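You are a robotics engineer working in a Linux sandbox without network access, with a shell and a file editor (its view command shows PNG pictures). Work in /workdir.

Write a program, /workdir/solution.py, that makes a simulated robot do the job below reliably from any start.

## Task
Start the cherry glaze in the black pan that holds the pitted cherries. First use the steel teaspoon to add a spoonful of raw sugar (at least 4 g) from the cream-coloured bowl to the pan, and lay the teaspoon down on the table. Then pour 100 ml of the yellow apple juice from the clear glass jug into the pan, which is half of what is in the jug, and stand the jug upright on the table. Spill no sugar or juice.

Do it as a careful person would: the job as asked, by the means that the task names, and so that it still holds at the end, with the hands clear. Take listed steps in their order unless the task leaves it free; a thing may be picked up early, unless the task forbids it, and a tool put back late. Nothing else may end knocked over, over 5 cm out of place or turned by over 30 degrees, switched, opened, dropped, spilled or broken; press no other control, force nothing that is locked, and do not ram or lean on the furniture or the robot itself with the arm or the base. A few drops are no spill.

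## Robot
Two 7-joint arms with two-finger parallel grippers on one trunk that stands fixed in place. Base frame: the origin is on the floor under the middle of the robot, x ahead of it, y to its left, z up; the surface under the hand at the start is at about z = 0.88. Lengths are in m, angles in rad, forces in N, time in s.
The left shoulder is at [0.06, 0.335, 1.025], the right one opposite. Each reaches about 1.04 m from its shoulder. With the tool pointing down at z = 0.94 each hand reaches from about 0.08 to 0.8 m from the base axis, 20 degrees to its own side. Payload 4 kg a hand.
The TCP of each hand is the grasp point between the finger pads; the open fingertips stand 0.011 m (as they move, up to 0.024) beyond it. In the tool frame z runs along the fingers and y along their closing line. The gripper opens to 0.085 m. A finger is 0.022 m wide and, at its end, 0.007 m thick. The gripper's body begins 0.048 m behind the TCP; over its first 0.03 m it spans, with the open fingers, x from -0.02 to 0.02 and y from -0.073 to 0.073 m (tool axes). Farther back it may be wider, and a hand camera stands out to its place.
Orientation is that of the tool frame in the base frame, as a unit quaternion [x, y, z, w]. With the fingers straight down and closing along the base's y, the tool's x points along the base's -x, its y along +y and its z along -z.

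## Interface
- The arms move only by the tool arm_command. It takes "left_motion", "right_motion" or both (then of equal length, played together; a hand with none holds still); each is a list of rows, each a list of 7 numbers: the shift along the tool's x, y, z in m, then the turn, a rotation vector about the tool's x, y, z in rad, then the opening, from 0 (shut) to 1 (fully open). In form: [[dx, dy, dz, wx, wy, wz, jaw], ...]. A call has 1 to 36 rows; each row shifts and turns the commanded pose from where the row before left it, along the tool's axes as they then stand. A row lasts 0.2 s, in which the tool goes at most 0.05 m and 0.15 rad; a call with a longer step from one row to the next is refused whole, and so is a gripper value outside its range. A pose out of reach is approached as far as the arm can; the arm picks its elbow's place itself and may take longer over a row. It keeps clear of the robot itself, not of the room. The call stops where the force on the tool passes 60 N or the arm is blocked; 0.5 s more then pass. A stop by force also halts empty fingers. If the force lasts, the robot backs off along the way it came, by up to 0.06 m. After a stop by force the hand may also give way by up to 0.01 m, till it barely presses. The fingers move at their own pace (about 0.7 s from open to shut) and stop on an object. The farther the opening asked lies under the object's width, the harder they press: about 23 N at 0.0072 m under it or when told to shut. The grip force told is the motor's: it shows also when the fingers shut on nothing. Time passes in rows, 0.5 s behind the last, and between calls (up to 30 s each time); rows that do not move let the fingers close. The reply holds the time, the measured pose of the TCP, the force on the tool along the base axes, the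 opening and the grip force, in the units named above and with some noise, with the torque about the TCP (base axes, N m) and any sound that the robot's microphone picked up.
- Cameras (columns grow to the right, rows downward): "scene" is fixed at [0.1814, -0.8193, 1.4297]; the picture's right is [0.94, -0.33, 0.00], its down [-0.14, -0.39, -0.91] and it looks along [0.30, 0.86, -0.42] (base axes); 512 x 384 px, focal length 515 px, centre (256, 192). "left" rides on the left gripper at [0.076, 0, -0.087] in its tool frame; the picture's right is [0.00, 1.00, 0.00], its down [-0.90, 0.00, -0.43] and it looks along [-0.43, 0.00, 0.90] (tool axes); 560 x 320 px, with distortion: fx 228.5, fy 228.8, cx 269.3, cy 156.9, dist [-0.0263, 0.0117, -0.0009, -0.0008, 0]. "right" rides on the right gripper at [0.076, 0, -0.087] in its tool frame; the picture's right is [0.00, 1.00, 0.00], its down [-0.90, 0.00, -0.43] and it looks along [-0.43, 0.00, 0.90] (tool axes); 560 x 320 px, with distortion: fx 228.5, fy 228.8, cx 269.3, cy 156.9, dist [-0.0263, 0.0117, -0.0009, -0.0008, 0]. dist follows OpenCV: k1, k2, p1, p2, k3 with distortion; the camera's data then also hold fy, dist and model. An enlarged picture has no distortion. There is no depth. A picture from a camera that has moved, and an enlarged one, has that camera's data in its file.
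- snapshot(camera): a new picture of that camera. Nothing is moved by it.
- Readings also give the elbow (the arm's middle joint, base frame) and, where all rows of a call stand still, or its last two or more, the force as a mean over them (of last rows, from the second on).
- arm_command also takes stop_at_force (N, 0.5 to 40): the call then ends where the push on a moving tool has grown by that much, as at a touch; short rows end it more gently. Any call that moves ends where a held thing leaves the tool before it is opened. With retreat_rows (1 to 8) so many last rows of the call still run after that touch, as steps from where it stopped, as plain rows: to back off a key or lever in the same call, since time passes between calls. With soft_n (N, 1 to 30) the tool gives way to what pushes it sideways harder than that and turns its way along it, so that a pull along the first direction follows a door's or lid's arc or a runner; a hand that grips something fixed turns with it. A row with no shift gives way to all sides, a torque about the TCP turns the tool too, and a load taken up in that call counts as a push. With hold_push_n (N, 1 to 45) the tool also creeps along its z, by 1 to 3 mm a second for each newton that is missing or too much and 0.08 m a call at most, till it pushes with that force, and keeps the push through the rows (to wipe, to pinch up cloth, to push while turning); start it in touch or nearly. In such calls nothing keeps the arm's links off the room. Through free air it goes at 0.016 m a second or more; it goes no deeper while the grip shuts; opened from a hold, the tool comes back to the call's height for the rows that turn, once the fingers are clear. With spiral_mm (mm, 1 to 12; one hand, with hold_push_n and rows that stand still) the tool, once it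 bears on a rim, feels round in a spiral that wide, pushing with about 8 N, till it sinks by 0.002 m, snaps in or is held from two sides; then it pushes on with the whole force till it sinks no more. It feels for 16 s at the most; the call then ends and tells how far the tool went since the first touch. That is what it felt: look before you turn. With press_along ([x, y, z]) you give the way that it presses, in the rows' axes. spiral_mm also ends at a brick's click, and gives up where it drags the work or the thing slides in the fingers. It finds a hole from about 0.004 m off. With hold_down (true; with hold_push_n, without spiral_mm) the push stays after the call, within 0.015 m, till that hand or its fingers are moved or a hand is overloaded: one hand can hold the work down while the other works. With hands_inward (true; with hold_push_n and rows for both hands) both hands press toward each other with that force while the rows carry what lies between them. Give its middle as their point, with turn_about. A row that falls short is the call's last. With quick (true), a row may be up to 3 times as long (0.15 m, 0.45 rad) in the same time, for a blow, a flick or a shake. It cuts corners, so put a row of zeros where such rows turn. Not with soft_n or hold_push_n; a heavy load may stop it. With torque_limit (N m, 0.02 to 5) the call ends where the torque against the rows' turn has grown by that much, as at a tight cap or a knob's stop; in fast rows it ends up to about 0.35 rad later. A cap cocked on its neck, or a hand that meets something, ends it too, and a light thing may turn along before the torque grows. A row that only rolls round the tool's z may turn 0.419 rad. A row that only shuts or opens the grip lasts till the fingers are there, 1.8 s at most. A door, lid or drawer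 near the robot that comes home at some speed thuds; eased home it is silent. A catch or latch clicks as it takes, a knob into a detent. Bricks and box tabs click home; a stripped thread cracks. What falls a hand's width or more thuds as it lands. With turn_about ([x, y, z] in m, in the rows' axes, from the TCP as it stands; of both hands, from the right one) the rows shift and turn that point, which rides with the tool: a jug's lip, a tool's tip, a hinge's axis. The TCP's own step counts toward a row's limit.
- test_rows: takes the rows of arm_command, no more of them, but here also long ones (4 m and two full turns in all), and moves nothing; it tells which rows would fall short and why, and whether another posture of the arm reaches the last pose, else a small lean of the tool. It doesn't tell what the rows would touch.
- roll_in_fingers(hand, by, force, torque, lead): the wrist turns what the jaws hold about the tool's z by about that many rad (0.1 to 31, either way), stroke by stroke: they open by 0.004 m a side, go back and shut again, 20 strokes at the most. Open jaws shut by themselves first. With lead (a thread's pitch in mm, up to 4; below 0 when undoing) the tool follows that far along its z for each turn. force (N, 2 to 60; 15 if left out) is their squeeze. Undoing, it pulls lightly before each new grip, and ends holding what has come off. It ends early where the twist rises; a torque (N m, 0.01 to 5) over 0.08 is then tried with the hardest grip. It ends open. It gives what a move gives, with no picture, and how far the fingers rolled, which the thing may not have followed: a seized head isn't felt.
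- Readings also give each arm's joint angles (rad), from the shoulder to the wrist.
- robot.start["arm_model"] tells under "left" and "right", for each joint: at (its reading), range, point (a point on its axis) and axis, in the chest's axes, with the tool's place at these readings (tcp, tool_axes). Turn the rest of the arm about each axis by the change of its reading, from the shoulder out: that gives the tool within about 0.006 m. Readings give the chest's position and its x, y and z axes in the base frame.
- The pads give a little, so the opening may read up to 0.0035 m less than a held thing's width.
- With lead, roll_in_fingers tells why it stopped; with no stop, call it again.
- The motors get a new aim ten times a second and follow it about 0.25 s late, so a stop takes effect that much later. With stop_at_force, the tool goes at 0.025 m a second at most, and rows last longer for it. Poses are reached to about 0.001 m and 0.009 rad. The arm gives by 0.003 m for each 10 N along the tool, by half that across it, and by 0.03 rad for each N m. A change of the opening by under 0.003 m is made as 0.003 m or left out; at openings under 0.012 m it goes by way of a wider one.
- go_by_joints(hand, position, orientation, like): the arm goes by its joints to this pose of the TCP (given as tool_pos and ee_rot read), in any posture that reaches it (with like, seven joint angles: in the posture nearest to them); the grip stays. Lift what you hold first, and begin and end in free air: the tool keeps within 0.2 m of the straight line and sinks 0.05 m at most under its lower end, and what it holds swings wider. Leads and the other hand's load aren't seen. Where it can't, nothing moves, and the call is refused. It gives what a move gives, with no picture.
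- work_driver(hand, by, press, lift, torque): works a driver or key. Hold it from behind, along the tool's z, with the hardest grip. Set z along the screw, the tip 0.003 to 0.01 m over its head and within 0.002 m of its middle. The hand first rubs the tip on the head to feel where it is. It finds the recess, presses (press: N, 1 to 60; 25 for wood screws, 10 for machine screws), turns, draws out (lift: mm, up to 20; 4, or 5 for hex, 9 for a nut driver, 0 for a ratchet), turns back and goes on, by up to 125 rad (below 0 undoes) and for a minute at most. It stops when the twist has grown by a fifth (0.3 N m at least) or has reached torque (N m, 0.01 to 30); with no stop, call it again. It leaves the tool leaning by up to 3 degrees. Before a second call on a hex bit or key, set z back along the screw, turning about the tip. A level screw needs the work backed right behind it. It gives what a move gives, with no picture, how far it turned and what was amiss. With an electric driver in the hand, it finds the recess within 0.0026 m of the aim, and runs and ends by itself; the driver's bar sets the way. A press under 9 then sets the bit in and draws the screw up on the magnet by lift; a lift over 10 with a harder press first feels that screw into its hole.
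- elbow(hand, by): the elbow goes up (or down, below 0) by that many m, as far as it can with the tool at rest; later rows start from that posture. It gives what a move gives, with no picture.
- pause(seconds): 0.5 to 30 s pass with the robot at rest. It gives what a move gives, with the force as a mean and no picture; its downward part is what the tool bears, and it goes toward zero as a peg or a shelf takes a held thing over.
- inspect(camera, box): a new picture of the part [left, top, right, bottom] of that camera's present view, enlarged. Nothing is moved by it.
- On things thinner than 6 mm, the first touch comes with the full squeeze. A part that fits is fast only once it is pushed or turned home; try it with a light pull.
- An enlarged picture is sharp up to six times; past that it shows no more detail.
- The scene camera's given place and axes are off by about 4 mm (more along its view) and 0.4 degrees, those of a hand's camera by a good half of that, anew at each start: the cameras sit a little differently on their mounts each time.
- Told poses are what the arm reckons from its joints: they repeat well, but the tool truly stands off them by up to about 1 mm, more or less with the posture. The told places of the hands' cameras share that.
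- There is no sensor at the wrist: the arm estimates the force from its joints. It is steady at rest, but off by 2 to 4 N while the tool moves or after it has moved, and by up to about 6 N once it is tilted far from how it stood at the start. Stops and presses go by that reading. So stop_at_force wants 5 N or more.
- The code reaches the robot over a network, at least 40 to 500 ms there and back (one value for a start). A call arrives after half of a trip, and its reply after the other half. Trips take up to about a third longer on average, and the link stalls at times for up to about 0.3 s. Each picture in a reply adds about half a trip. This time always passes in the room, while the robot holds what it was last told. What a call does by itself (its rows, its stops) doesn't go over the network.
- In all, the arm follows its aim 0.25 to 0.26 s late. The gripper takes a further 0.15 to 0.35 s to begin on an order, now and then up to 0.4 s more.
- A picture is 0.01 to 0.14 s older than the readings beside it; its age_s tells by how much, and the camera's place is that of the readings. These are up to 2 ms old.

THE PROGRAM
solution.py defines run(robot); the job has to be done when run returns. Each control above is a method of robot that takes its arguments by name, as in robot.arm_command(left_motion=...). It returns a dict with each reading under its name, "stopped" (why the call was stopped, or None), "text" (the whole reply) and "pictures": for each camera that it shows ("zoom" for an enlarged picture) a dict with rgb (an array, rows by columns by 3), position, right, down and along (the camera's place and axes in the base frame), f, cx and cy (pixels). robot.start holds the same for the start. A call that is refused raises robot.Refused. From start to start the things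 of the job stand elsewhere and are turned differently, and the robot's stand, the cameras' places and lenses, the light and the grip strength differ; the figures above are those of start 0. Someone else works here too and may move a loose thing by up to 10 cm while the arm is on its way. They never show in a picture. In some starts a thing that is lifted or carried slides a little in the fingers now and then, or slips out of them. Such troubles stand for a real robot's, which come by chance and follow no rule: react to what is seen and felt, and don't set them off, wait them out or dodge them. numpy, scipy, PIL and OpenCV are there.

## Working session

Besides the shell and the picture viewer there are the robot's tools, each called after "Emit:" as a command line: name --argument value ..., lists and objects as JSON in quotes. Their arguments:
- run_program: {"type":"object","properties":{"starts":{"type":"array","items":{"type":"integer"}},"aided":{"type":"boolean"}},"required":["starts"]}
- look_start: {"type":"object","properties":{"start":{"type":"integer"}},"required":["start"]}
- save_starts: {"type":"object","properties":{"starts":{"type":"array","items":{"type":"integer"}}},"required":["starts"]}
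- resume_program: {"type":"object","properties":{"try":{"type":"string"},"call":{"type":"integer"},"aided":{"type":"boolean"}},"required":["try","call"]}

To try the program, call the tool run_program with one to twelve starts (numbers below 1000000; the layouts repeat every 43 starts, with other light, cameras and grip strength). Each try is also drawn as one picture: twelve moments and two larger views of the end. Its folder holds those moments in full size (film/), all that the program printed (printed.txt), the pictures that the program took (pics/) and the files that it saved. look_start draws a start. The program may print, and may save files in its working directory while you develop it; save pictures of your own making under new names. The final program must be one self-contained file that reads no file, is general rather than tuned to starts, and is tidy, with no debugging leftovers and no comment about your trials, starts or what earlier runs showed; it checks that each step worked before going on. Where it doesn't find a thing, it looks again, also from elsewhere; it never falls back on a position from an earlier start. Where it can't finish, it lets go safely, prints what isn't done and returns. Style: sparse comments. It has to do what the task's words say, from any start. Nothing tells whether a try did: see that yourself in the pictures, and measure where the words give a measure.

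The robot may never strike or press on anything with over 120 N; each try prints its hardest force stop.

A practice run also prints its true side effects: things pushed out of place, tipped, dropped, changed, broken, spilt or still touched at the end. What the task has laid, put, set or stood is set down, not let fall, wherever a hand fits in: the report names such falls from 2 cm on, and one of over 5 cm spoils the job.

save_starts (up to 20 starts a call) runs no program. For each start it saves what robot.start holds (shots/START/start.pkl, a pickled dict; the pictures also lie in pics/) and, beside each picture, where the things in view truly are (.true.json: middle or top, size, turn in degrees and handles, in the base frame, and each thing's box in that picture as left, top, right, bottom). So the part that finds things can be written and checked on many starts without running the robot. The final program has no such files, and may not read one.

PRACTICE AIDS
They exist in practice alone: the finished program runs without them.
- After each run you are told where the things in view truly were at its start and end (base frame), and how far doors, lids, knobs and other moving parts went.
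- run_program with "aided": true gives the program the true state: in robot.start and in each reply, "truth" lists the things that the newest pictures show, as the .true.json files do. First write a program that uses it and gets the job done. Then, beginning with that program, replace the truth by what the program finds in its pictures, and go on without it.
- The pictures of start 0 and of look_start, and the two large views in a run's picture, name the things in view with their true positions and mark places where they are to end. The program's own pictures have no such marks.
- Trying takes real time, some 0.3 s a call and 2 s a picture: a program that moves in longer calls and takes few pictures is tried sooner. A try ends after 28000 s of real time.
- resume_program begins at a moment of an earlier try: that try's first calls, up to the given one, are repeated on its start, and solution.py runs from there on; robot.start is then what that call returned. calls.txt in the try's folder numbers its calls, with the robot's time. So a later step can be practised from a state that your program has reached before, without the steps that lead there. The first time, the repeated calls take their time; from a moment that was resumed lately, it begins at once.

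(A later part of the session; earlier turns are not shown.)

View /workdir/v/a.png

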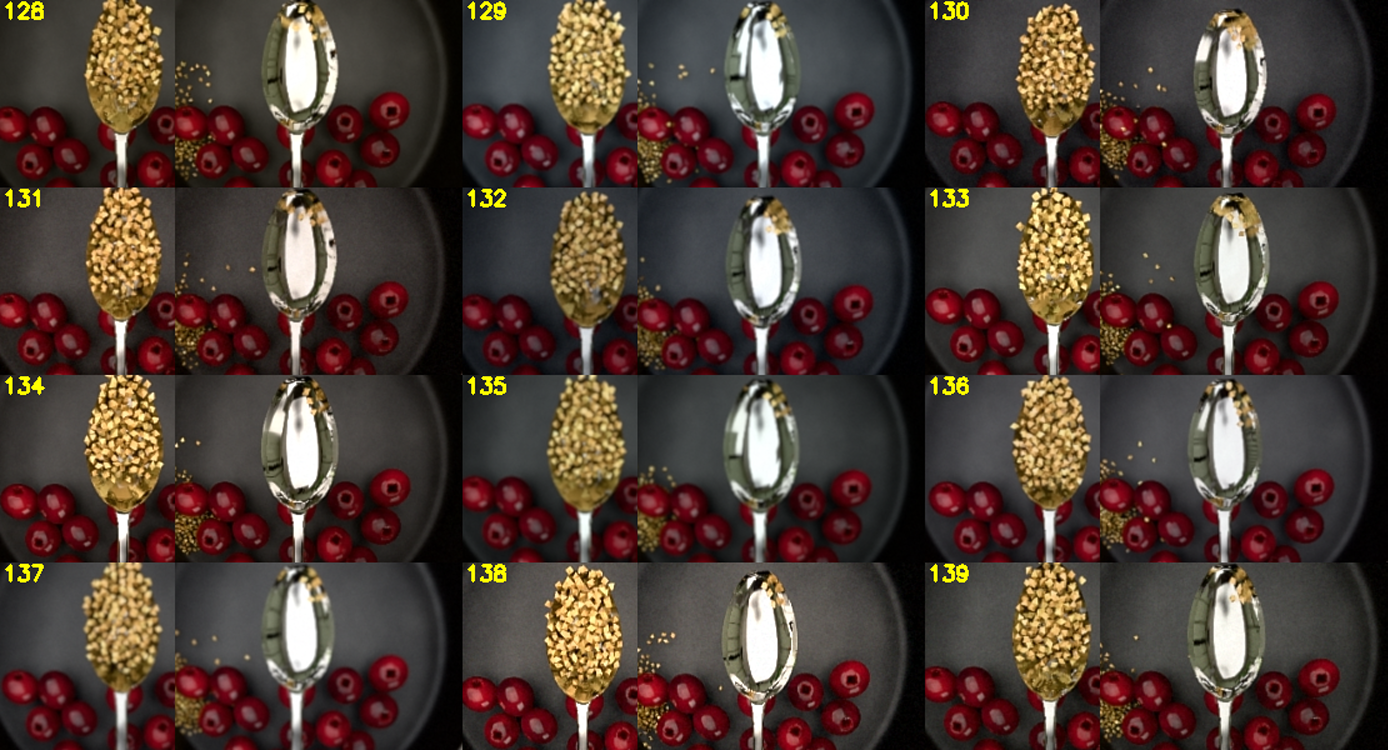

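View /workdir/runs/037_start131/film.png

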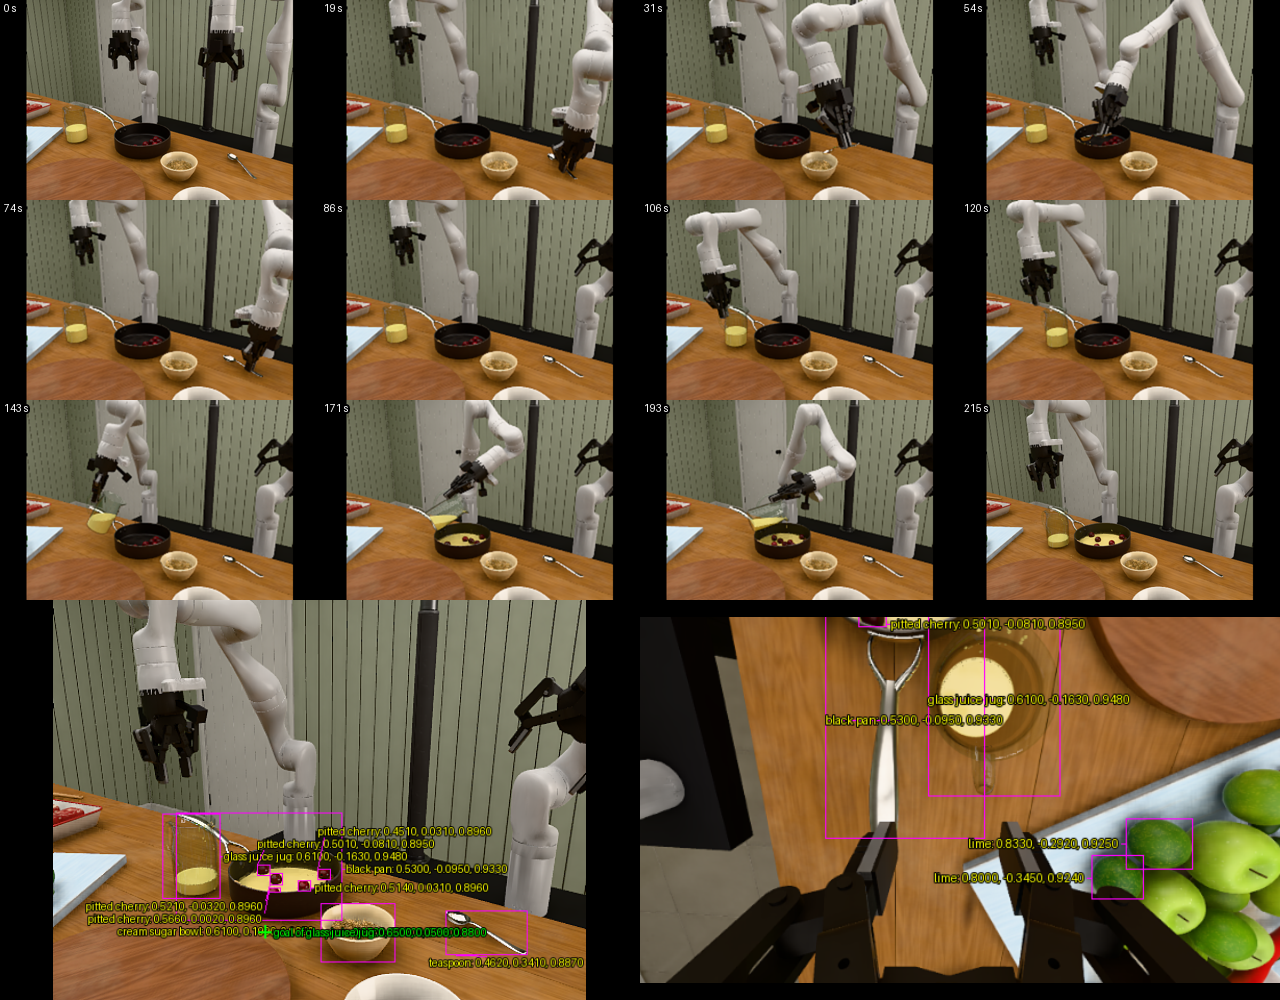

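```bash
cd /workdir; cmp solution.py dev/final_v2.py && echo same; wc -l solution.py; sed -n 1,330p solution.py
```

```text
same
912 solution.py
"""Cherry glaze: a teaspoon of sugar into the pan, then 100 ml of apple juice from the jug."""
import cv2
import numpy as np
from scipy.optimize import least_squares
from scipy.spatial.transform import Rotation

TABLE = 0.88
UP = np.array([0.0, 0.0, 1.0])
rad = np.radians

# Shapes of the things (m), each from its own foot on the table.
PAN_R, PAN_H, PAN_REACH = 0.1025, 0.055, 0.295
BOWL_R, BOWL_H = 0.054, 0.049
SPOON = np.array([  # along (towards the head), half width, height
    [-0.070, 0.0025, 0.003], [-0.066, 0.0045, 0.0025], [-0.055, 0.0045, 0.002], [-0.040, 0.0042, 0.0035],
    [-0.020, 0.0034, 0.007], [0.000, 0.0025, 0.011], [0.016, 0.0022, 0.013], [0.022, 0.0028, 0.012],
    [0.025, 0.0048, 0.011], [0.029, 0.0095, 0.010], [0.033, 0.0120, 0.010], [0.039, 0.0137, 0.010],
    [0.045, 0.0144, 0.010], [0.051, 0.0137, 0.010], [0.057, 0.0121, 0.010], [0.063, 0.0089, 0.010],
    [0.067, 0.0057, 0.010], [0.070, 0.0025, 0.010]])
SPOON_GRIP, SPOON_HEAD = np.array([-0.024, 0, 0.005]), np.array([0.045, 0, 0.010])
SPOON_TIP, SPOON_EDGE = np.array([0.070, 0, 0.0095]), np.array([0.058, -0.011, 0.010])
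JUG_R, JUG_H = 0.042, 0.135
JUG_INSIDE = np.array([[0.005, 0.039], [0.085, 0.039], [0.100, 0.037], [0.117, 0.0345], [0.135, 0.0375]])  # height, radius
JUG_MIDDLE, JUG_LIP, JUG_GRIP = np.array([-0.0115, 0, 0.068]), np.array([0.0535, 0, 0.134]), np.array([-0.049, 0, 0.084])
NECK_DEPTH = 0.003  # juice that stands over the neck when the stream thins out
ML_PER_M, ML_PER_M_SEEN = 4600.0, 4050.0  # from above, through the glass, the level seems to fall faster
JUG_ML, POUR_ML = 200.0, 100.0


def rx(a):
    return Rotation.from_rotvec([a, 0, 0]).as_matrix()


def ry(a):
    return Rotation.from_rotvec([0, a, 0]).as_matrix()


def rz(a):
    return Rotation.from_rotvec([0, 0, a]).as_matrix()


def heading(a):
    return np.stack([np.cos(a), np.sin(a), np.zeros_like(a)], -1)


def wrap(a):
    return (a + np.pi) % (2 * np.pi) - np.pi


def on_table(xy, height=0.0):
    return np.array([xy[0], xy[1], TABLE + height])


def ramp(x, low, high):
    return np.clip((x - low) / (high - low), 0, 1)


# ---------------------------------------------------------------- pictures

def wood_colour(rgb):
    """Log colour of the table top, the reference for this camera's cast and brightness."""
    log = np.log(rgb.reshape(-1, 3) + 4.0)
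    g, b = log[:, 1] - log[:, 0], log[:, 2] - log[:, 0]
    wood = (g < -0.15) & (g > -0.8) & (b < g - 0.3) & (log[:, 0] > 3.9)
    return np.median(log[wood], 0) if wood.mean() > 0.02 else np.log([170.0, 115.0, 58.0])


class View:
    """A picture with its camera. Colours are logs relative to the wood: green/red, blue/red, lightness."""

    def __init__(self, picture, wood, hand=None):
        self.cam = picture
        self.eye = np.array(picture["position"], float)
        self.axes = np.array([picture["right"], picture["down"], picture["along"]], float)
        log = np.log(cv2.GaussianBlur(picture["rgb"].astype(np.float32), (0, 0), 0.6) + 4) - np.float32(wood)
        self.green, self.blue, self.light = log[..., 1] - log[..., 0], log[..., 2] - log[..., 0], log[..., 1].copy()
        self.white = np.log(259) - wood[1]
        self.clear = np.ones(log.shape[:2], np.float32)
        if hand is not None:
            self.hide_fingers(*hand)

    def hide_fingers(self, p, R, gap):
        tip = 0.012 + 0.013 * np.sqrt(max(0.0, 1 - (gap / 0.085) ** 2))
        cuts = [(0.0125, gap / 2 - 0.001, gap / 2 + 0.010, tip), (0.013, gap / 2 - 0.001, gap / 2 + 0.017, tip - 0.032),
                (0.018, gap / 2 - 0.002, gap / 2 + 0.028, tip - 0.046), (0.02, 0.0, 0.065, -0.055)]
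        for side in (-1, 1):
            for pair in zip(cuts, cuts[1:]):
                corners = [[x, side * y, z] for w, a, b, z in pair for x in (-w, w) for y in (a, b)]
                hull = cv2.convexHull(self.project(p + np.array(corners) @ R.T).clip(-5000, 5000).astype(np.int32))
                cv2.fillConvexPoly(self.clear, hull, 0.0)

    def project(self, points):
        q = (np.asarray(points) - self.eye) @ self.axes.T
        depth = np.maximum(q[..., 2], 1e-3)
        x, y = q[..., 0] / depth, q[..., 1] / depth
        if self.cam.get("dist") is not None:
            k1, k2, p1, p2, k3 = self.cam["dist"]
            r = np.minimum(x * x + y * y, 3.0)
            g = 1 + r * (k1 + r * (k2 + r * k3))
            x, y = x * g + 2 * p1 * x * y + p2 * (r + 2 * x * x), y * g + p1 * (r + 2 * y * y) + 2 * p2 * x * y
        f = self.cam["f"]
        return np.stack([self.cam["cx"] + f * x, self.cam["cy"] + self.cam.get("fy", f) * y], -1)

    def sample(self, image, points):
        """Values of an image at an (n, m, 3) array of points, and where these are in sight."""
        uv = (self.project(points).clip(-1e4, 1e4) - 0.5).astype(np.float32)
        values = cv2.remap(image.astype(np.float32, copy=False), uv, None, cv2.INTER_LINEAR)
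        return values, cv2.remap(self.clear, uv, None, cv2.INTER_LINEAR) > 0.99


def fit_outline(view, image, outline, guess, spans, prior=None):
    """Moves outline(params) -> (points, outward normals) onto the falling edges of an image.
    Returns the parameters and the share of the outline in sight that lies on an edge."""
    params = np.array(guess, float)
    for span in spans:
        points, normals = outline(params)
        steps = np.linspace(-1.3 * span, 1.3 * span, 53)
        values, seen = view.sample(image, points[:, None] + steps[:, None] * normals[:, None])
        drop = cv2.filter2D(values, -1, np.float32([[1, 2, 3, 3, 3, 0, -3, -3, -3, -2, -1]]) / 12)[:, 6:-6]
        good = seen.all(1) & (drop.max(1) > 0.1)
        if good.sum() < 8:
            return params, 0.0
        peak = np.maximum(drop - 0.8 * drop.max(1, keepdims=True), 0) + 1e-9
        peak *= np.abs(np.arange(41) - drop.argmax(1)[:, None]) <= 6
        edges = view.project(points + (peak @ steps[6:-6] / peak.sum(1))[:, None] * normals)
        along = view.project(points + 1e-4 * np.cross(UP, normals)) - view.project(points)
        across = along[:, ::-1] * [1, -1] / np.linalg.norm(along, axis=1, keepdims=True)
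        weight = np.minimum(drop.max(1) / np.median(drop.max(1)[good]), 1.0) * good
        start = params

        def misses(q):
            return ((view.project(outline(q)[0]) - edges) * across).sum(1)

        def costs(q):
            miss = misses(q)
            return np.r_[weight * miss / (1 + (miss / 0.7) ** 2) ** 0.35, prior(q) if prior else q - start]

        params = least_squares(costs, start, x_scale="jac", max_nfev=12).x
    close = np.abs(misses(params)) < 1 + 15 * np.linalg.norm(along, axis=1)
    return params, np.sum(good & close) / max(seen.all(1).sum(), 0.5 * len(points))


def silhouette(view, rings, places, count):
    """Outline of a round body of (radius, height) rings at (n, 2) places, in the plane of its first ring."""
    normals = heading(np.linspace(0, 2 * np.pi, count, endpoint=False))
    best = None
    for radius, height in rings:
        points = np.c_[places, np.full(len(places), TABLE + height)][:, None] + radius * normals
        points = view.eye + (points - view.eye) * (view.eye[2] - TABLE - rings[0][1]) / (view.eye[2] - TABLE - height)
        best = points if best is None else np.where(((points - best) * normals).sum(-1, keepdims=True) > 0, points, best)
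    return best, normals


def grid_of(near, pitch):
    low, high = ([0.25, -0.60], [0.90, 0.65]) if near is None else (near[:2] - 0.13, near[:2] + 0.13)
    return np.stack(np.meshgrid(*(np.arange(a, b, pitch) for a, b in zip(low, high)), indexing="ij"), -1)


def find_round(view, image, rings, near, contents=None):
    """Foot of the round body that the image marks, or None. contents: (image, radius, height) of what it holds."""
    radius = rings[0][0]
    margin = min(0.006, 0.12 * radius)
    places = grid_of(near, 0.005).reshape(-1, 2)
    feet = np.c_[places, np.full(len(places), TABLE + rings[0][1])]
    size = np.array(view.clear.shape[::-1])
    places = places[((view.project(feet) > -0.25 * size) & (view.project(feet) < 1.25 * size)).all(1)]
    if not len(places):
        return None
    points, normals = silhouette(view, rings, places, 24)
    inner, seen = view.sample(image, points - margin * normals)
    outer, seen_too = view.sample(image, points + margin * normals)
    seen &= seen_too
    score = ((inner - outer) * seen).sum(1) / np.maximum(seen.sum(1), 14)
    if contents is not None:
        spots = np.c_[places, np.full(len(places), TABLE + contents[2])][:, None] + contents[1] * normals
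        score *= ramp(view.sample(contents[0], spots)[0].mean(1), 0.1, 0.3)

    def outline(q):
        points, normals = silhouette(view, rings, q[None, :2], 96)
        return points[0] + q[2] * normals, normals

    place, share = fit_outline(view, image, outline, [*places[score.argmax()], 0], (1.5 * margin, margin),
                               lambda q: [1000 * q[2]])
    return on_table(place) if score.max() > 0.5 and share > 0.45 else None


def find_pan(view, near=None):
    black = np.maximum(ramp(-view.light, 0.6, 1.6), ramp(view.blue, 0.3, 0.8) * ramp(-view.light, -0.4, 0.0))
    return find_round(view, black, [(PAN_R, PAN_H), (0.100, 0.008)], near)


def sugar(view):
    green, blue = cv2.blur(view.green, (3, 3)), cv2.blur(view.blue, (3, 3))
    return (green > 0.07) & (green < 0.24) & (blue > -0.1) & (blue < 0.48) & (view.light > -0.9)


def find_bowl(view, near=None):
    cream = ramp(view.green, 0.08, 0.22) * ramp(view.blue, 0.15, 0.5) * ramp(-view.blue, -1.05, -0.85) * ramp(view.light, -0.2, 0.2)
    return find_round(view, cream, [(BOWL_R, BOWL_H)], near, (sugar(view), 0.025, 0.025))


def juice_top(view):
    bright = ramp(view.light / min(view.white, 0.8), 0.25, 0.8)
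    return bright * ramp(view.green, 0.15, 0.3) * ramp(-view.green, -0.62, -0.5) * ramp(-view.blue, -1.05, -0.85)


def find_juice(view, near=None, ml=JUG_ML):
    return find_round(view, juice_top(view), [(JUG_INSIDE[0, 1], JUG_INSIDE[0, 0] + ml / ML_PER_M)], near)


def spoon_outline(middle, R):
    u = np.r_[np.arange(-0.068, 0.024, 0.004), np.arange(0.024, 0.0699, 0.002)]
    slope = (np.interp(u + 1e-3, *SPOON.T[:2]) - np.interp(u - 1e-3, *SPOON.T[:2])) / 2e-3
    points = np.c_[u, np.interp(u, *SPOON.T[:2]), np.interp(u, *SPOON.T[::2])]
    normals = np.c_[-slope, np.ones_like(u), 0 * u] / np.hypot(1, slope)[:, None]
    points = np.r_[points, points * [1, -1, 1], SPOON[[0, -1]] * [1, 0, 1]]
    normals = np.r_[normals, normals * [1, -1, 1], [[-1, 0, 0], [1, 0, 0]]]
    return middle + points @ R.T, normals @ R.T


def steel(view):
    return np.maximum(ramp(view.blue, 0.2, 0.65), ramp(view.green, 0.12, 0.32))


def find_spoon(view, near=None):
    """Middle and heading of the teaspoon on the table, or None."""
    pitch, image = 0.002, steel(view)
    grid = grid_of(near, pitch)
    grid = np.pad(grid, ((40, 40), (40, 40), (0, 0)), "reflect", reflect_type="odd")
    plan, seen = view.sample(image, np.dstack([grid, np.full(grid.shape[:2], TABLE + 0.008)]))
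    plan = np.where(seen, plan, 0.5).astype(np.float32)
    x, y = np.mgrid[-40:41, -40:41] * pitch
    best = (0.0,)
    for yaw in rad(np.arange(0, 360, 5)):
        u, v = x * np.cos(yaw) + y * np.sin(yaw), y * np.cos(yaw) - x * np.sin(yaw)
        gap = np.maximum(np.abs(v) - np.interp(u, *SPOON.T[:2]), np.abs(u) - 0.07)
        inner, outer = (gap < 0) * np.where(u < 0.024, 1.5, 1.0), (gap > 0.003) & (gap < 0.009)
        score = cv2.matchTemplate(plan, np.float32(inner / inner.sum() - outer / outer.sum()), cv2.TM_CCORR)
        i, j = np.unravel_index(score.argmax(), score.shape)
        best = max(best, (score[i, j], *grid[i + 40, j + 40], yaw))
    if best[0] < 0.64:
        return None
    pose, share = fit_outline(view, image, lambda q: spoon_outline(on_table(q), rz(q[2])), best[1:], (0.005, 0.003))
    return (on_table(pose), pose[2]) if share > 0.5 else None


def spoon_in_hand(view, middle, R):
    """Shift of the held spoon's head and its turn (roll, pitch, yaw) from where it should be, or None."""
    def pose(q):
        Q = R @ Rotation.from_rotvec(q[3:]).as_matrix()
        return middle + R @ (SPOON_GRIP + q[:3]) - Q @ SPOON_GRIP, Q

    q, share = fit_outline(view, steel(view), lambda q: spoon_outline(*pose(q)), np.zeros(6), (0.005, 0.002, 0.0015),
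                           lambda q: q / [0.004, 0.003, 0.002, 0.3, 0.1, 0.05])
    now, Q = pose(q)
    return (now - middle + (Q - R) @ SPOON_HEAD, q[3:]) if share > 0.5 else None


def spoon_load(view, middle, R):
    """Share of the spoon's head that sugar covers."""
    u, v = np.mgrid[0.028:0.068:0.0005, -0.014:0.0141:0.0005]
    covered, seen = view.sample(sugar(view), middle + np.dstack([u, v, 0 * u + SPOON_HEAD[2]]) @ R.T)
    inside = seen & (np.abs(v) < np.interp(u, *SPOON.T[:2]) - 0.0015)
    return covered[inside].sum() / max(inside.sum(), 1)


def find_clear_spot(views, spoon, yaw):
    """A spot of bare table near the spoon with room to turn it."""
    grid = grid_of(None, 0.005)
    along = np.clip((grid - spoon[:2]) @ heading(yaw)[:2], -0.07, 0.07)
    bare = np.linalg.norm(grid - spoon[:2] - along[..., None] * heading(yaw)[:2], axis=-1) < 0.03
    for view in views:
        wood = (np.abs(cv2.blur(view.green, (3, 3))) < 0.09) & (np.abs(cv2.blur(view.blue, (3, 3))) < 0.4) & (view.light > -0.9)
        values, seen = view.sample(wood, np.dstack([grid, np.full(bare.shape, TABLE)]))
        bare |= seen & (values > 0.5)
    bare = np.pad(cv2.medianBlur(bare.astype(np.uint8), 5), 1)
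    room = 0.005 * cv2.distanceTransform(bare, cv2.DIST_L2, 5)[1:-1, 1:-1]
    merit = 5 * np.minimum(room, 0.1) - np.linalg.norm(grid - spoon[:2], axis=-1)
    merit[(grid[..., 0] < 0.36) | (grid[..., 0] > 0.62) | (grid[..., 1] < 0.1) | (grid[..., 1] > 0.5)] = -1
    return on_table(grid[np.unravel_index(merit.argmax(), merit.shape)])


def find_pan_handle(views, pan):
    """Heading of the pan's steel handle, or None."""
    yaws, r = rad(np.arange(0, 360, 2)), np.linspace(0.17, 0.26, 16)
    line = pan + r[:, None] * heading(yaws)[:, None] + np.linspace(0.085, 0.102, 16)[:, None] * UP
    score = np.zeros(len(yaws))
    for view in views:
        (left, _), (on, seen), (right, _) = (view.sample(ramp(view.blue, 0.3, 0.8), line + s * heading(yaws + np.pi / 2)[:, None])
                                             for s in (0.028, 0, -0.028))
        score += (on * seen).mean(1) - (np.maximum(left, right) * seen).mean(1)
    return yaws[score.argmax()] if score.max() > 0.4 else None


def camera_offset(view, p, R, gap):
    """How far a hand's camera sits from its told place along the closing line, from the grey sides of the fingertips."""
    z, out = np.mgrid[-0.014:0.0021:0.001, -0.006:0.014:0.00025]
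    stripe = np.r_[[-1] * 8, [0.8] * 20, [-1] * 8]
    places = []
    for side in (-1, 1):
        profile = view.sample(view.light, p + np.dstack([0 * z + 0.011, side * (gap / 2 + out), z]) @ R.T)[0].mean(0)
        places.append(out[0, np.correlate(profile, stripe).argmax()])
    return R[:, 1] * (places[0] - places[1]) / 2


def find_jug_handle(view, foot):
    """Heading of the spout, from the glass handle opposite: seen from above, a faint bar with two edges."""
    yaws, r, side = rad(np.arange(0, 360, 2)), np.linspace(0.048, 0.070, 23), np.linspace(-0.012, 0.012, 49)
    line = foot - r[:, None] * heading(yaws)[:, None] + np.interp(r, [0.048, 0.058, 0.07], [0.117, 0.119, 0.112])[:, None] * UP
    spots = line[:, :, None] + side[:, None] * heading(yaws + np.pi / 2)[:, None, None]
    edges = 0
    for image in (view.light, view.blue):
        values, seen = (a.reshape(spots.shape[:3]) for a in view.sample(image, spots.reshape(-1, len(side), 3)))
        step = (values[..., 3:] - values[..., :-3]) * (seen[..., 3:] & seen[..., :-3])
        edges = edges + np.minimum(np.abs(step), 0.15).mean(1)
    at = (side[3:] + side[:-3]) / 2
    left, right = (edges[:, np.abs(at - s) < 0.0016].max(1) for s in (-0.0055, 0.0055))
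    score = np.minimum(left, right) - edges[:, np.abs(at) > 0.009].mean(1)
    best = yaws[score.argmax()]
    rival = score[np.abs(wrap(yaws - best)) > rad(20)].max()
    return best if score.max() > max(0.06, 1.3 * rival) else None


def juice_level(view, foot, ml):
    """Foot of the standing jug and the height of its juice, from the size of the surface seen from above; or None."""
    normals = heading(np.linspace(0, 2 * np.pi, 120, endpoint=False))
    guess = on_table(foot, JUG_INSIDE[0, 0] + ml / ML_PER_M)
    top, share = fit_outline(view, juice_top(view), lambda q: (q + JUG_INSIDE[0, 1] * normals, normals), guess,
                             (0.014, 0.006, 0.003))
    return (on_table(top), top[2] - TABLE) if share > 0.7 else None
```

```bash
cd /workdir; sed -n 330,640p solution.py
```

```text
    return (on_table(top), top[2] - TABLE) if share > 0.7 else None


def juice_plane(tilt, ml):
    """Height of the juice's surface over the middle of the foot of a tilted jug."""
    z = np.linspace(JUG_INSIDE[0, 0], JUG_H, 131)
    r = np.interp(z, *JUG_INSIDE.T)
    heights = np.linspace(-0.04, 0.12, 81)
    x = np.clip((z * np.cos(tilt) - heights[:, None]) / max(np.sin(tilt), 0.05), -r, r)
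    wet = r * r * np.arccos(x / r) - x * np.sqrt(r * r - x * x)
    return np.interp(ml, 1e6 * (wet[:, 1:] + wet[:, :-1]).sum(1) * (z[1] - z[0]) / 2, heights)


def tilt_of(R):
    return np.arccos(min(R[2, 2], 1.0))


def juice_outline(foot, R, ml):
    """Edge of the juice's surface below the jug's neck."""
    up, tilt, (floor, radius), neck = R[2], tilt_of(R), JUG_INSIDE[0], 0.112
    height, sin, cos = juice_plane(tilt, ml), max(np.sin(tilt), 0.01), np.cos(tilt)
    back = max((height * sin - radius) / cos, (floor - height * cos) / sin)
    front = min((height * sin + radius) / cos, (neck - height * cos) / sin)
    ahead = np.cross([0, 1, 0], up)
    middle = height * up + ahead * (back + front) / 2
    turn = np.linspace(0, 2 * np.pi, 90, endpoint=False)[:, None]
    rays = np.cos(turn) * ahead * (front - back) / 2 + np.sin(turn) * np.cross(up, ahead) * radius
    reach = np.linspace(0, 1.6, 49)
    x, y, z = np.moveaxis(middle + reach[:, None] * rays[:, None], -1, 0)
    out = np.max([np.hypot(x, y) - np.interp(z, *JUG_INSIDE.T), floor - z, z - neck], 0)
    k, i = np.arange(len(rays)), np.maximum((out > 0).argmax(1), 1)
    reach = reach[i] - reach[1] * out[k, i] / (out[k, i] - out[k, i - 1])
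    points = foot + (middle + reach[:, None] * rays) @ R.T
    normals = np.cross(np.roll(points, -1, 0) - np.roll(points, 1, 0), UP)
    return points, normals / np.linalg.norm(normals, axis=1, keepdims=True)


def jug_in_hand(view, foot, R, ml, doubt=0.001):
    """Pose of the held jug from the edge of the juice, which serves as a spirit level when it is tilted; or None."""
    def pose(q):
        Q = R @ ry(q[3])
        return foot + R @ (JUG_MIDDLE + q[:3]) - Q @ JUG_MIDDLE, Q

    tilt = np.degrees(tilt_of(R))
    free = np.interp(tilt, [10, 30, 45], [0.002, 0.03, 0.15])
    q, share = fit_outline(view, juice_top(view), lambda q: juice_outline(*pose(q), ml + 1000 * q[4]), np.zeros(5),
                           (0.014, 0.006, 0.003), lambda q: q / [0.03, 0.03, 0.03, free, doubt / 1000])
    q[3] += ramp(tilt, 30, 48) * rad(np.interp(ml + 1000 * q[4], [100, 200], [-0.25, 0.65]))  # the glass shifts the far edge
    return pose(q) if share > 0.6 else None


def tilt_leaving(ml):
    """Tilt at which the jug keeps so much juice behind its neck."""
    tilts = rad(np.arange(50.0, 90.0))
    z, r = JUG_INSIDE[3]
    depth = [juice_plane(t, ml) - (z * np.cos(t) - r * np.sin(t)) for t in tilts]
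    return np.interp(NECK_DEPTH, depth, tilts)


# ---------------------------------------------------------------- arms

# A hold is the tool's pose in the frame of what it holds, with x ahead and z up.
FLIP = np.diag([1.0, -1.0, -1.0])
LEANING = ry(rad(-10)) @ FLIP
BARE_HOLD = (np.zeros(3), FLIP)
SPOON_HOLD = (np.array([SPOON_GRIP[0], 0, 0.002]) - 0.0235 * LEANING[:, 2], LEANING)
JUG_HOLD = (JUG_GRIP - 0.024 * LEANING[:, 2], LEANING)

LOOKOUTS = {
    "left": [(on_table(xy, 0.29), rz(np.pi)) for xy in [(0.40, 0.28), (0.50, 0.36), (0.44, 0.12), (0.36, 0.44), (0.33, 0.30)]],
    "right": [(on_table(xy, 0.28), rz(rad(120)) @ ry(rad(-5))) for xy in [(0.48, -0.34), (0.58, -0.30), (0.50, -0.48), (0.42, -0.22)]]}
LEAST_YAW = {"left": rad(147), "right": rad(-147)}  # each wrist turns once round from there


class Retry(Exception):
    """A step has not worked."""


class Arm:
    """Poses are those of the thing that the hand holds or reaches for."""

    def __init__(self, robot, side, rows_per_call):
        self.robot, self.side, self.rows_per_call = robot, side, rows_per_call
        self.wood = wood_colour(robot.start["pictures"][side]["rgb"])
        self.hold, self.jaw = BARE_HOLD, 1.0
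        self.read(robot.start)
        self.home = self.joints

    def read(self, reply):
        self.p = np.array(reply[self.side + "_tool_pos"])
        self.R = Rotation.from_quat(reply[self.side + "_ee_rot"]).as_matrix()
        self.gap, self.joints = reply[self.side + "_opening"], list(reply[self.side + "_joint angles"])

    def pose(self):
        R = self.R @ self.hold[1].T
        return self.p - R @ self.hold[0], R

    def holds_at(self, origin, R):
        self.hold = (R.T @ (self.p - origin), R.T @ self.R)

    def laden(self):
        return self.jaw == 0 and self.gap > 0.0015

    def wait(self, seconds):
        self.read(self.robot.pause(seconds=seconds))

    def send(self, rows, **options):
        try:
            reply = self.robot.arm_command(**{self.side + "_motion": [[*map(float, row), self.jaw] for row in rows]}, **options)
        except self.robot.Refused as refusal:
            self.wait(0.5)
            raise Retry(f"a move was refused: {refusal}")
        self.read(reply)
        return reply["stopped"]

    def grip(self, jaw):
        self.jaw = jaw
        if self.send(np.zeros((3, 6))):
            self.send(np.zeros((3, 6)))

    def move(self, way, step=0.03, turn=0.13, touch=None):
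        """Passes through the poses by at most step and turn a row. With touch, tells whether that force ended it."""
        origin, R = self.pose()
        poses = []
        for target, Q in way:
            spin = Rotation.from_matrix(R.T @ Q).as_rotvec()
            count = int(max(np.linalg.norm(target - origin) / step, np.linalg.norm(spin) / turn)) + 1
            poses += [(origin + share * (target - origin), R @ Rotation.from_rotvec(share * spin).as_matrix())
                      for share in np.arange(1, count + 1) / count]
            origin, R = target, Q
        for first in range(0, len(poses), self.rows_per_call):
            rows, p, T = [], self.p, self.R
            for origin, R in poses[first:first + self.rows_per_call]:
                q, Q = origin + R @ self.hold[0], R @ self.hold[1]
                rows.append([*T.T @ (q - p), *Rotation.from_matrix(T.T @ Q).as_rotvec()])
                p, T = q, Q
            stopped = self.send(rows, **({"stop_at_force": touch} if touch else {}))
            if stopped and not touch:
                raise Retry(stopped)
            if stopped:
                return True
        return False

    def miss(self, origin, R):
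        now, Q = self.pose()
        return max(np.linalg.norm(now - origin), 0.07 * Rotation.from_matrix(Q.T @ R).magnitude())

    def go(self, origin, R, **pace):
        """Goes to a pose, turning the way round that the wrist allows, and makes sure that it got there."""
        start, Q = self.pose()
        yaws = [(np.arctan2(-M[0, 1], M[1, 1]) - LEAST_YAW[self.side]) % (2 * np.pi) for M in (Q, R)]
        count = int(abs(yaws[1] - yaws[0]) / rad(60)) + 1
        self.move([(origin + share * (start - origin), rz(share * (yaws[0] - yaws[1])) @ R)
                   for share in np.arange(count)[::-1] / count], **pace)
        if self.miss(origin, R) > 0.0015:
            self.move([(origin, R)], **pace)
        if self.miss(origin, R) > 0.014:
            raise Retry(f"the {self.side} hand falls short")

    def rise_to(self, height):
        origin, R = self.pose()
        if origin[2] < TABLE + height - 0.005:
            self.move([(on_table(origin, height), R)], step=0.02)

    def unwind(self):
        """A wide turn near the shoulder can wind that up. This brings the arm back to its first posture."""
        if abs(self.joints[0]) < 2.0:
            return
        self.rise_to(0.24)
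        try:
            self.read(self.robot.go_by_joints(hand=self.side, position=self.p.tolist(), like=self.home[:6] + self.joints[6:],
                                              orientation=Rotation.from_matrix(self.R).as_quat().tolist()))
        except self.robot.Refused as refusal:
            print(f"The {self.side} arm keeps its posture: {refusal}")

    def touch_down(self, depth, step):
        origin, R = self.pose()
        return self.move([(on_table(origin, -depth), R)], step=step, touch=6)

    def look(self):
        picture = self.robot.snapshot(camera=self.side)["pictures"][self.side]
        return View(picture, self.wood, (self.p, self.R, self.gap))

    def look_closer(self, view, point, radius):
        corners = view.project([point + side * radius * (view.axes[0] + view.axes[1]) for side in (-1, 1)])
        box = corners.clip(0, view.clear.shape[::-1]).astype(int).ravel().tolist()
        picture = self.robot.inspect(camera=self.side, box=box)["pictures"]["zoom"]
        return View(picture, self.wood, (self.p, self.R, self.gap))

    def search(self, **finders):
        """Looks from one lookout after the other till all things are found. Returns them and the views."""
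        self.hold, self.jaw = BARE_HOLD, 1.0
        found, views = dict.fromkeys(finders), []
        for lookout in LOOKOUTS[self.side]:
            self.unwind()
            self.go(*lookout)
            views.append(self.look())
            found = {name: finders[name](views[-1]) if thing is None else thing for name, thing in found.items()}
            missing = [name for name, thing in found.items() if thing is None]
            if not missing:
                return *found.values(), views
        raise Retry(f"cannot find the {' or the '.join(missing)}")


# ---------------------------------------------------------------- sugar

SCOOP_YAW = -105
# The spoon's tip in the bowl: past the middle, height, pitch in degrees.
SCOOP = [(-0.018, 0.013, 55), (0.006, 0.010, 38), (0.026, 0.014, 26), (0.034, 0.028, 14), (0.034, 0.055, 0), (0.034, 0.085, 0)]
# The edge of the spoon's head from the pan's foot, then yaw, pitch and roll: out over the side, the rest over the tip.
# Banked along the far wall, the sugar keeps the juice from washing the cherries against it.
SPRINKLE = [((0.055, 0, 0.075), -95, 3, 8), ((0.078, -0.010, 0.068), -90, 7, 15), ((0.090, -0.012, 0.065), -90, 10, 22),
            ((0.090, -0.003, 0.063), -90, 18, 35), ((0.090, 0.007, 0.063), -90, 28, 48), ((0.089, 0.009, 0.063), -92, 44, 62)]
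TIP_OUT = [((0, -0.01, 0.075), -115, 20, 0), ((0, 0, 0.058), -130, 45, 0), ((0, 0, 0.058), -150, 72, 0)]
FULL_SPOON, EMPTY_SPOON = 0.45, 0.15


def spoon_pose(point, place, yaw, pitch=0, roll=0):
    R = rz(rad(yaw)) @ ry(rad(pitch)) @ rx(rad(roll))
    return place - R @ point, R


def tip_over(vessel, past, height, pitch=0):
    return spoon_pose(SPOON_TIP, vessel + past * heading(rad(SCOOP_YAW)) + height * UP, SCOOP_YAW, pitch)


def lies_flat(seen):
    return seen is not None and rad(-10) < seen[1][0] < rad(6) and abs(seen[1][1]) < rad(7)


class Sugar:
    name = "add a spoonful of sugar to the pan"
    tool = "lay the teaspoon on the table"

    def __init__(self, left, right):
        self.arm, self.other = left, right
        self.done, self.put_away, self.spot = False, True, None

    def work(self):
        self.other.go(*LOOKOUTS["right"][0])
        spoon, bowl, pan, views = self.arm.search(teaspoon=find_spoon, bowl=find_bowl, pan=find_pan)
        spoon = self.reach(*spoon)
        self.spot = find_clear_spot(views, *spoon)
        self.pick_up()
        for _ in range(4):
            bowl = self.hover(find_bowl, bowl, 0.036)
            self.arm.move([tip_over(bowl, -0.015, 0.08, 35)])
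            self.arm.go(*tip_over(bowl, -0.022, 0.048, 55), step=0.02)
            self.arm.move([tip_over(bowl, *point) for point in SCOOP], step=0.004, turn=0.05)
            if self.load() < FULL_SPOON:
                continue
            pan = self.hover(find_pan, pan, 0.03)
            full = self.load() >= FULL_SPOON
            self.empty_into(pan)
            if full:
                self.done = True
                return
        raise Retry("the teaspoon does not fill")

    def reach(self, middle, yaw):
        """Comes down over the spoon, and starts afresh from higher up whenever it lies elsewhere."""
        arm, low, presses = self.arm, False, 0
        arm.hold = SPOON_HOLD
        for _ in range(12):
            arm.jaw = 0.5 if low else 1.0
            arm.go(*self.grasp(middle, yaw, 0.03 if low else 0.10))
            view = arm.look()
            if low:
                view.eye += camera_offset(view, arm.p, arm.R, arm.gap)
            seen = find_spoon(view, middle)
            if seen is None and not low:
                break
            stays = seen is not None and np.linalg.norm(seen[0] - middle) < 0.012 and abs(wrap(seen[1] - yaw)) < rad(8)
            middle, yaw = seen or (middle, yaw)
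            if not (stays and low):
                arm.rise_to(0.10)
                low = stays
            elif presses < 2 and not lies_flat(spoon_in_hand(view, middle, rz(yaw))):
                self.flatten(middle, yaw)
                presses += 1
            else:
                arm.jaw = 0.3
                arm.go(*self.grasp(middle, yaw, 0.005))
                return middle, yaw
        raise Retry("the teaspoon is not where it was")

    def flatten(self, middle, yaw):
        """A spoon that lies canted would roll over in the grip: a light touch on the handle sets it flat."""
        self.arm.grip(0)
        self.arm.go(*self.grasp(middle, yaw, 0.012))
        self.arm.wait(0.5)
        self.arm.touch_down(-0.001, step=0.0008)
        self.arm.rise_to(0.03)

    @staticmethod
    def grasp(middle, yaw, height):
        """Pose for the grip on the handle, a little off the ends of the wrist's turn."""
        turned = LEAST_YAW["left"] + np.clip((yaw - LEAST_YAW["left"]) % (2 * np.pi), rad(4), rad(356))
        return middle + (rz(yaw) - rz(turned)) @ SPOON_GRIP + height * UP, rz(turned)

    def pick_up(self):
        arm = self.arm
        arm.wait(0.5)
        arm.touch_down(0.003, step=0.0006)
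        middle, R = arm.pose()
        arm.move([(on_table(middle, np.clip(middle[2] - TABLE, -0.0015, 0.0015) + 0.0008), R)])
        self.put_away = False
        arm.grip(0)
        if not 0.006 < arm.gap < 0.0105:
            arm.grip(0.3)
            raise Retry("the fingers missed the teaspoon's handle")
```

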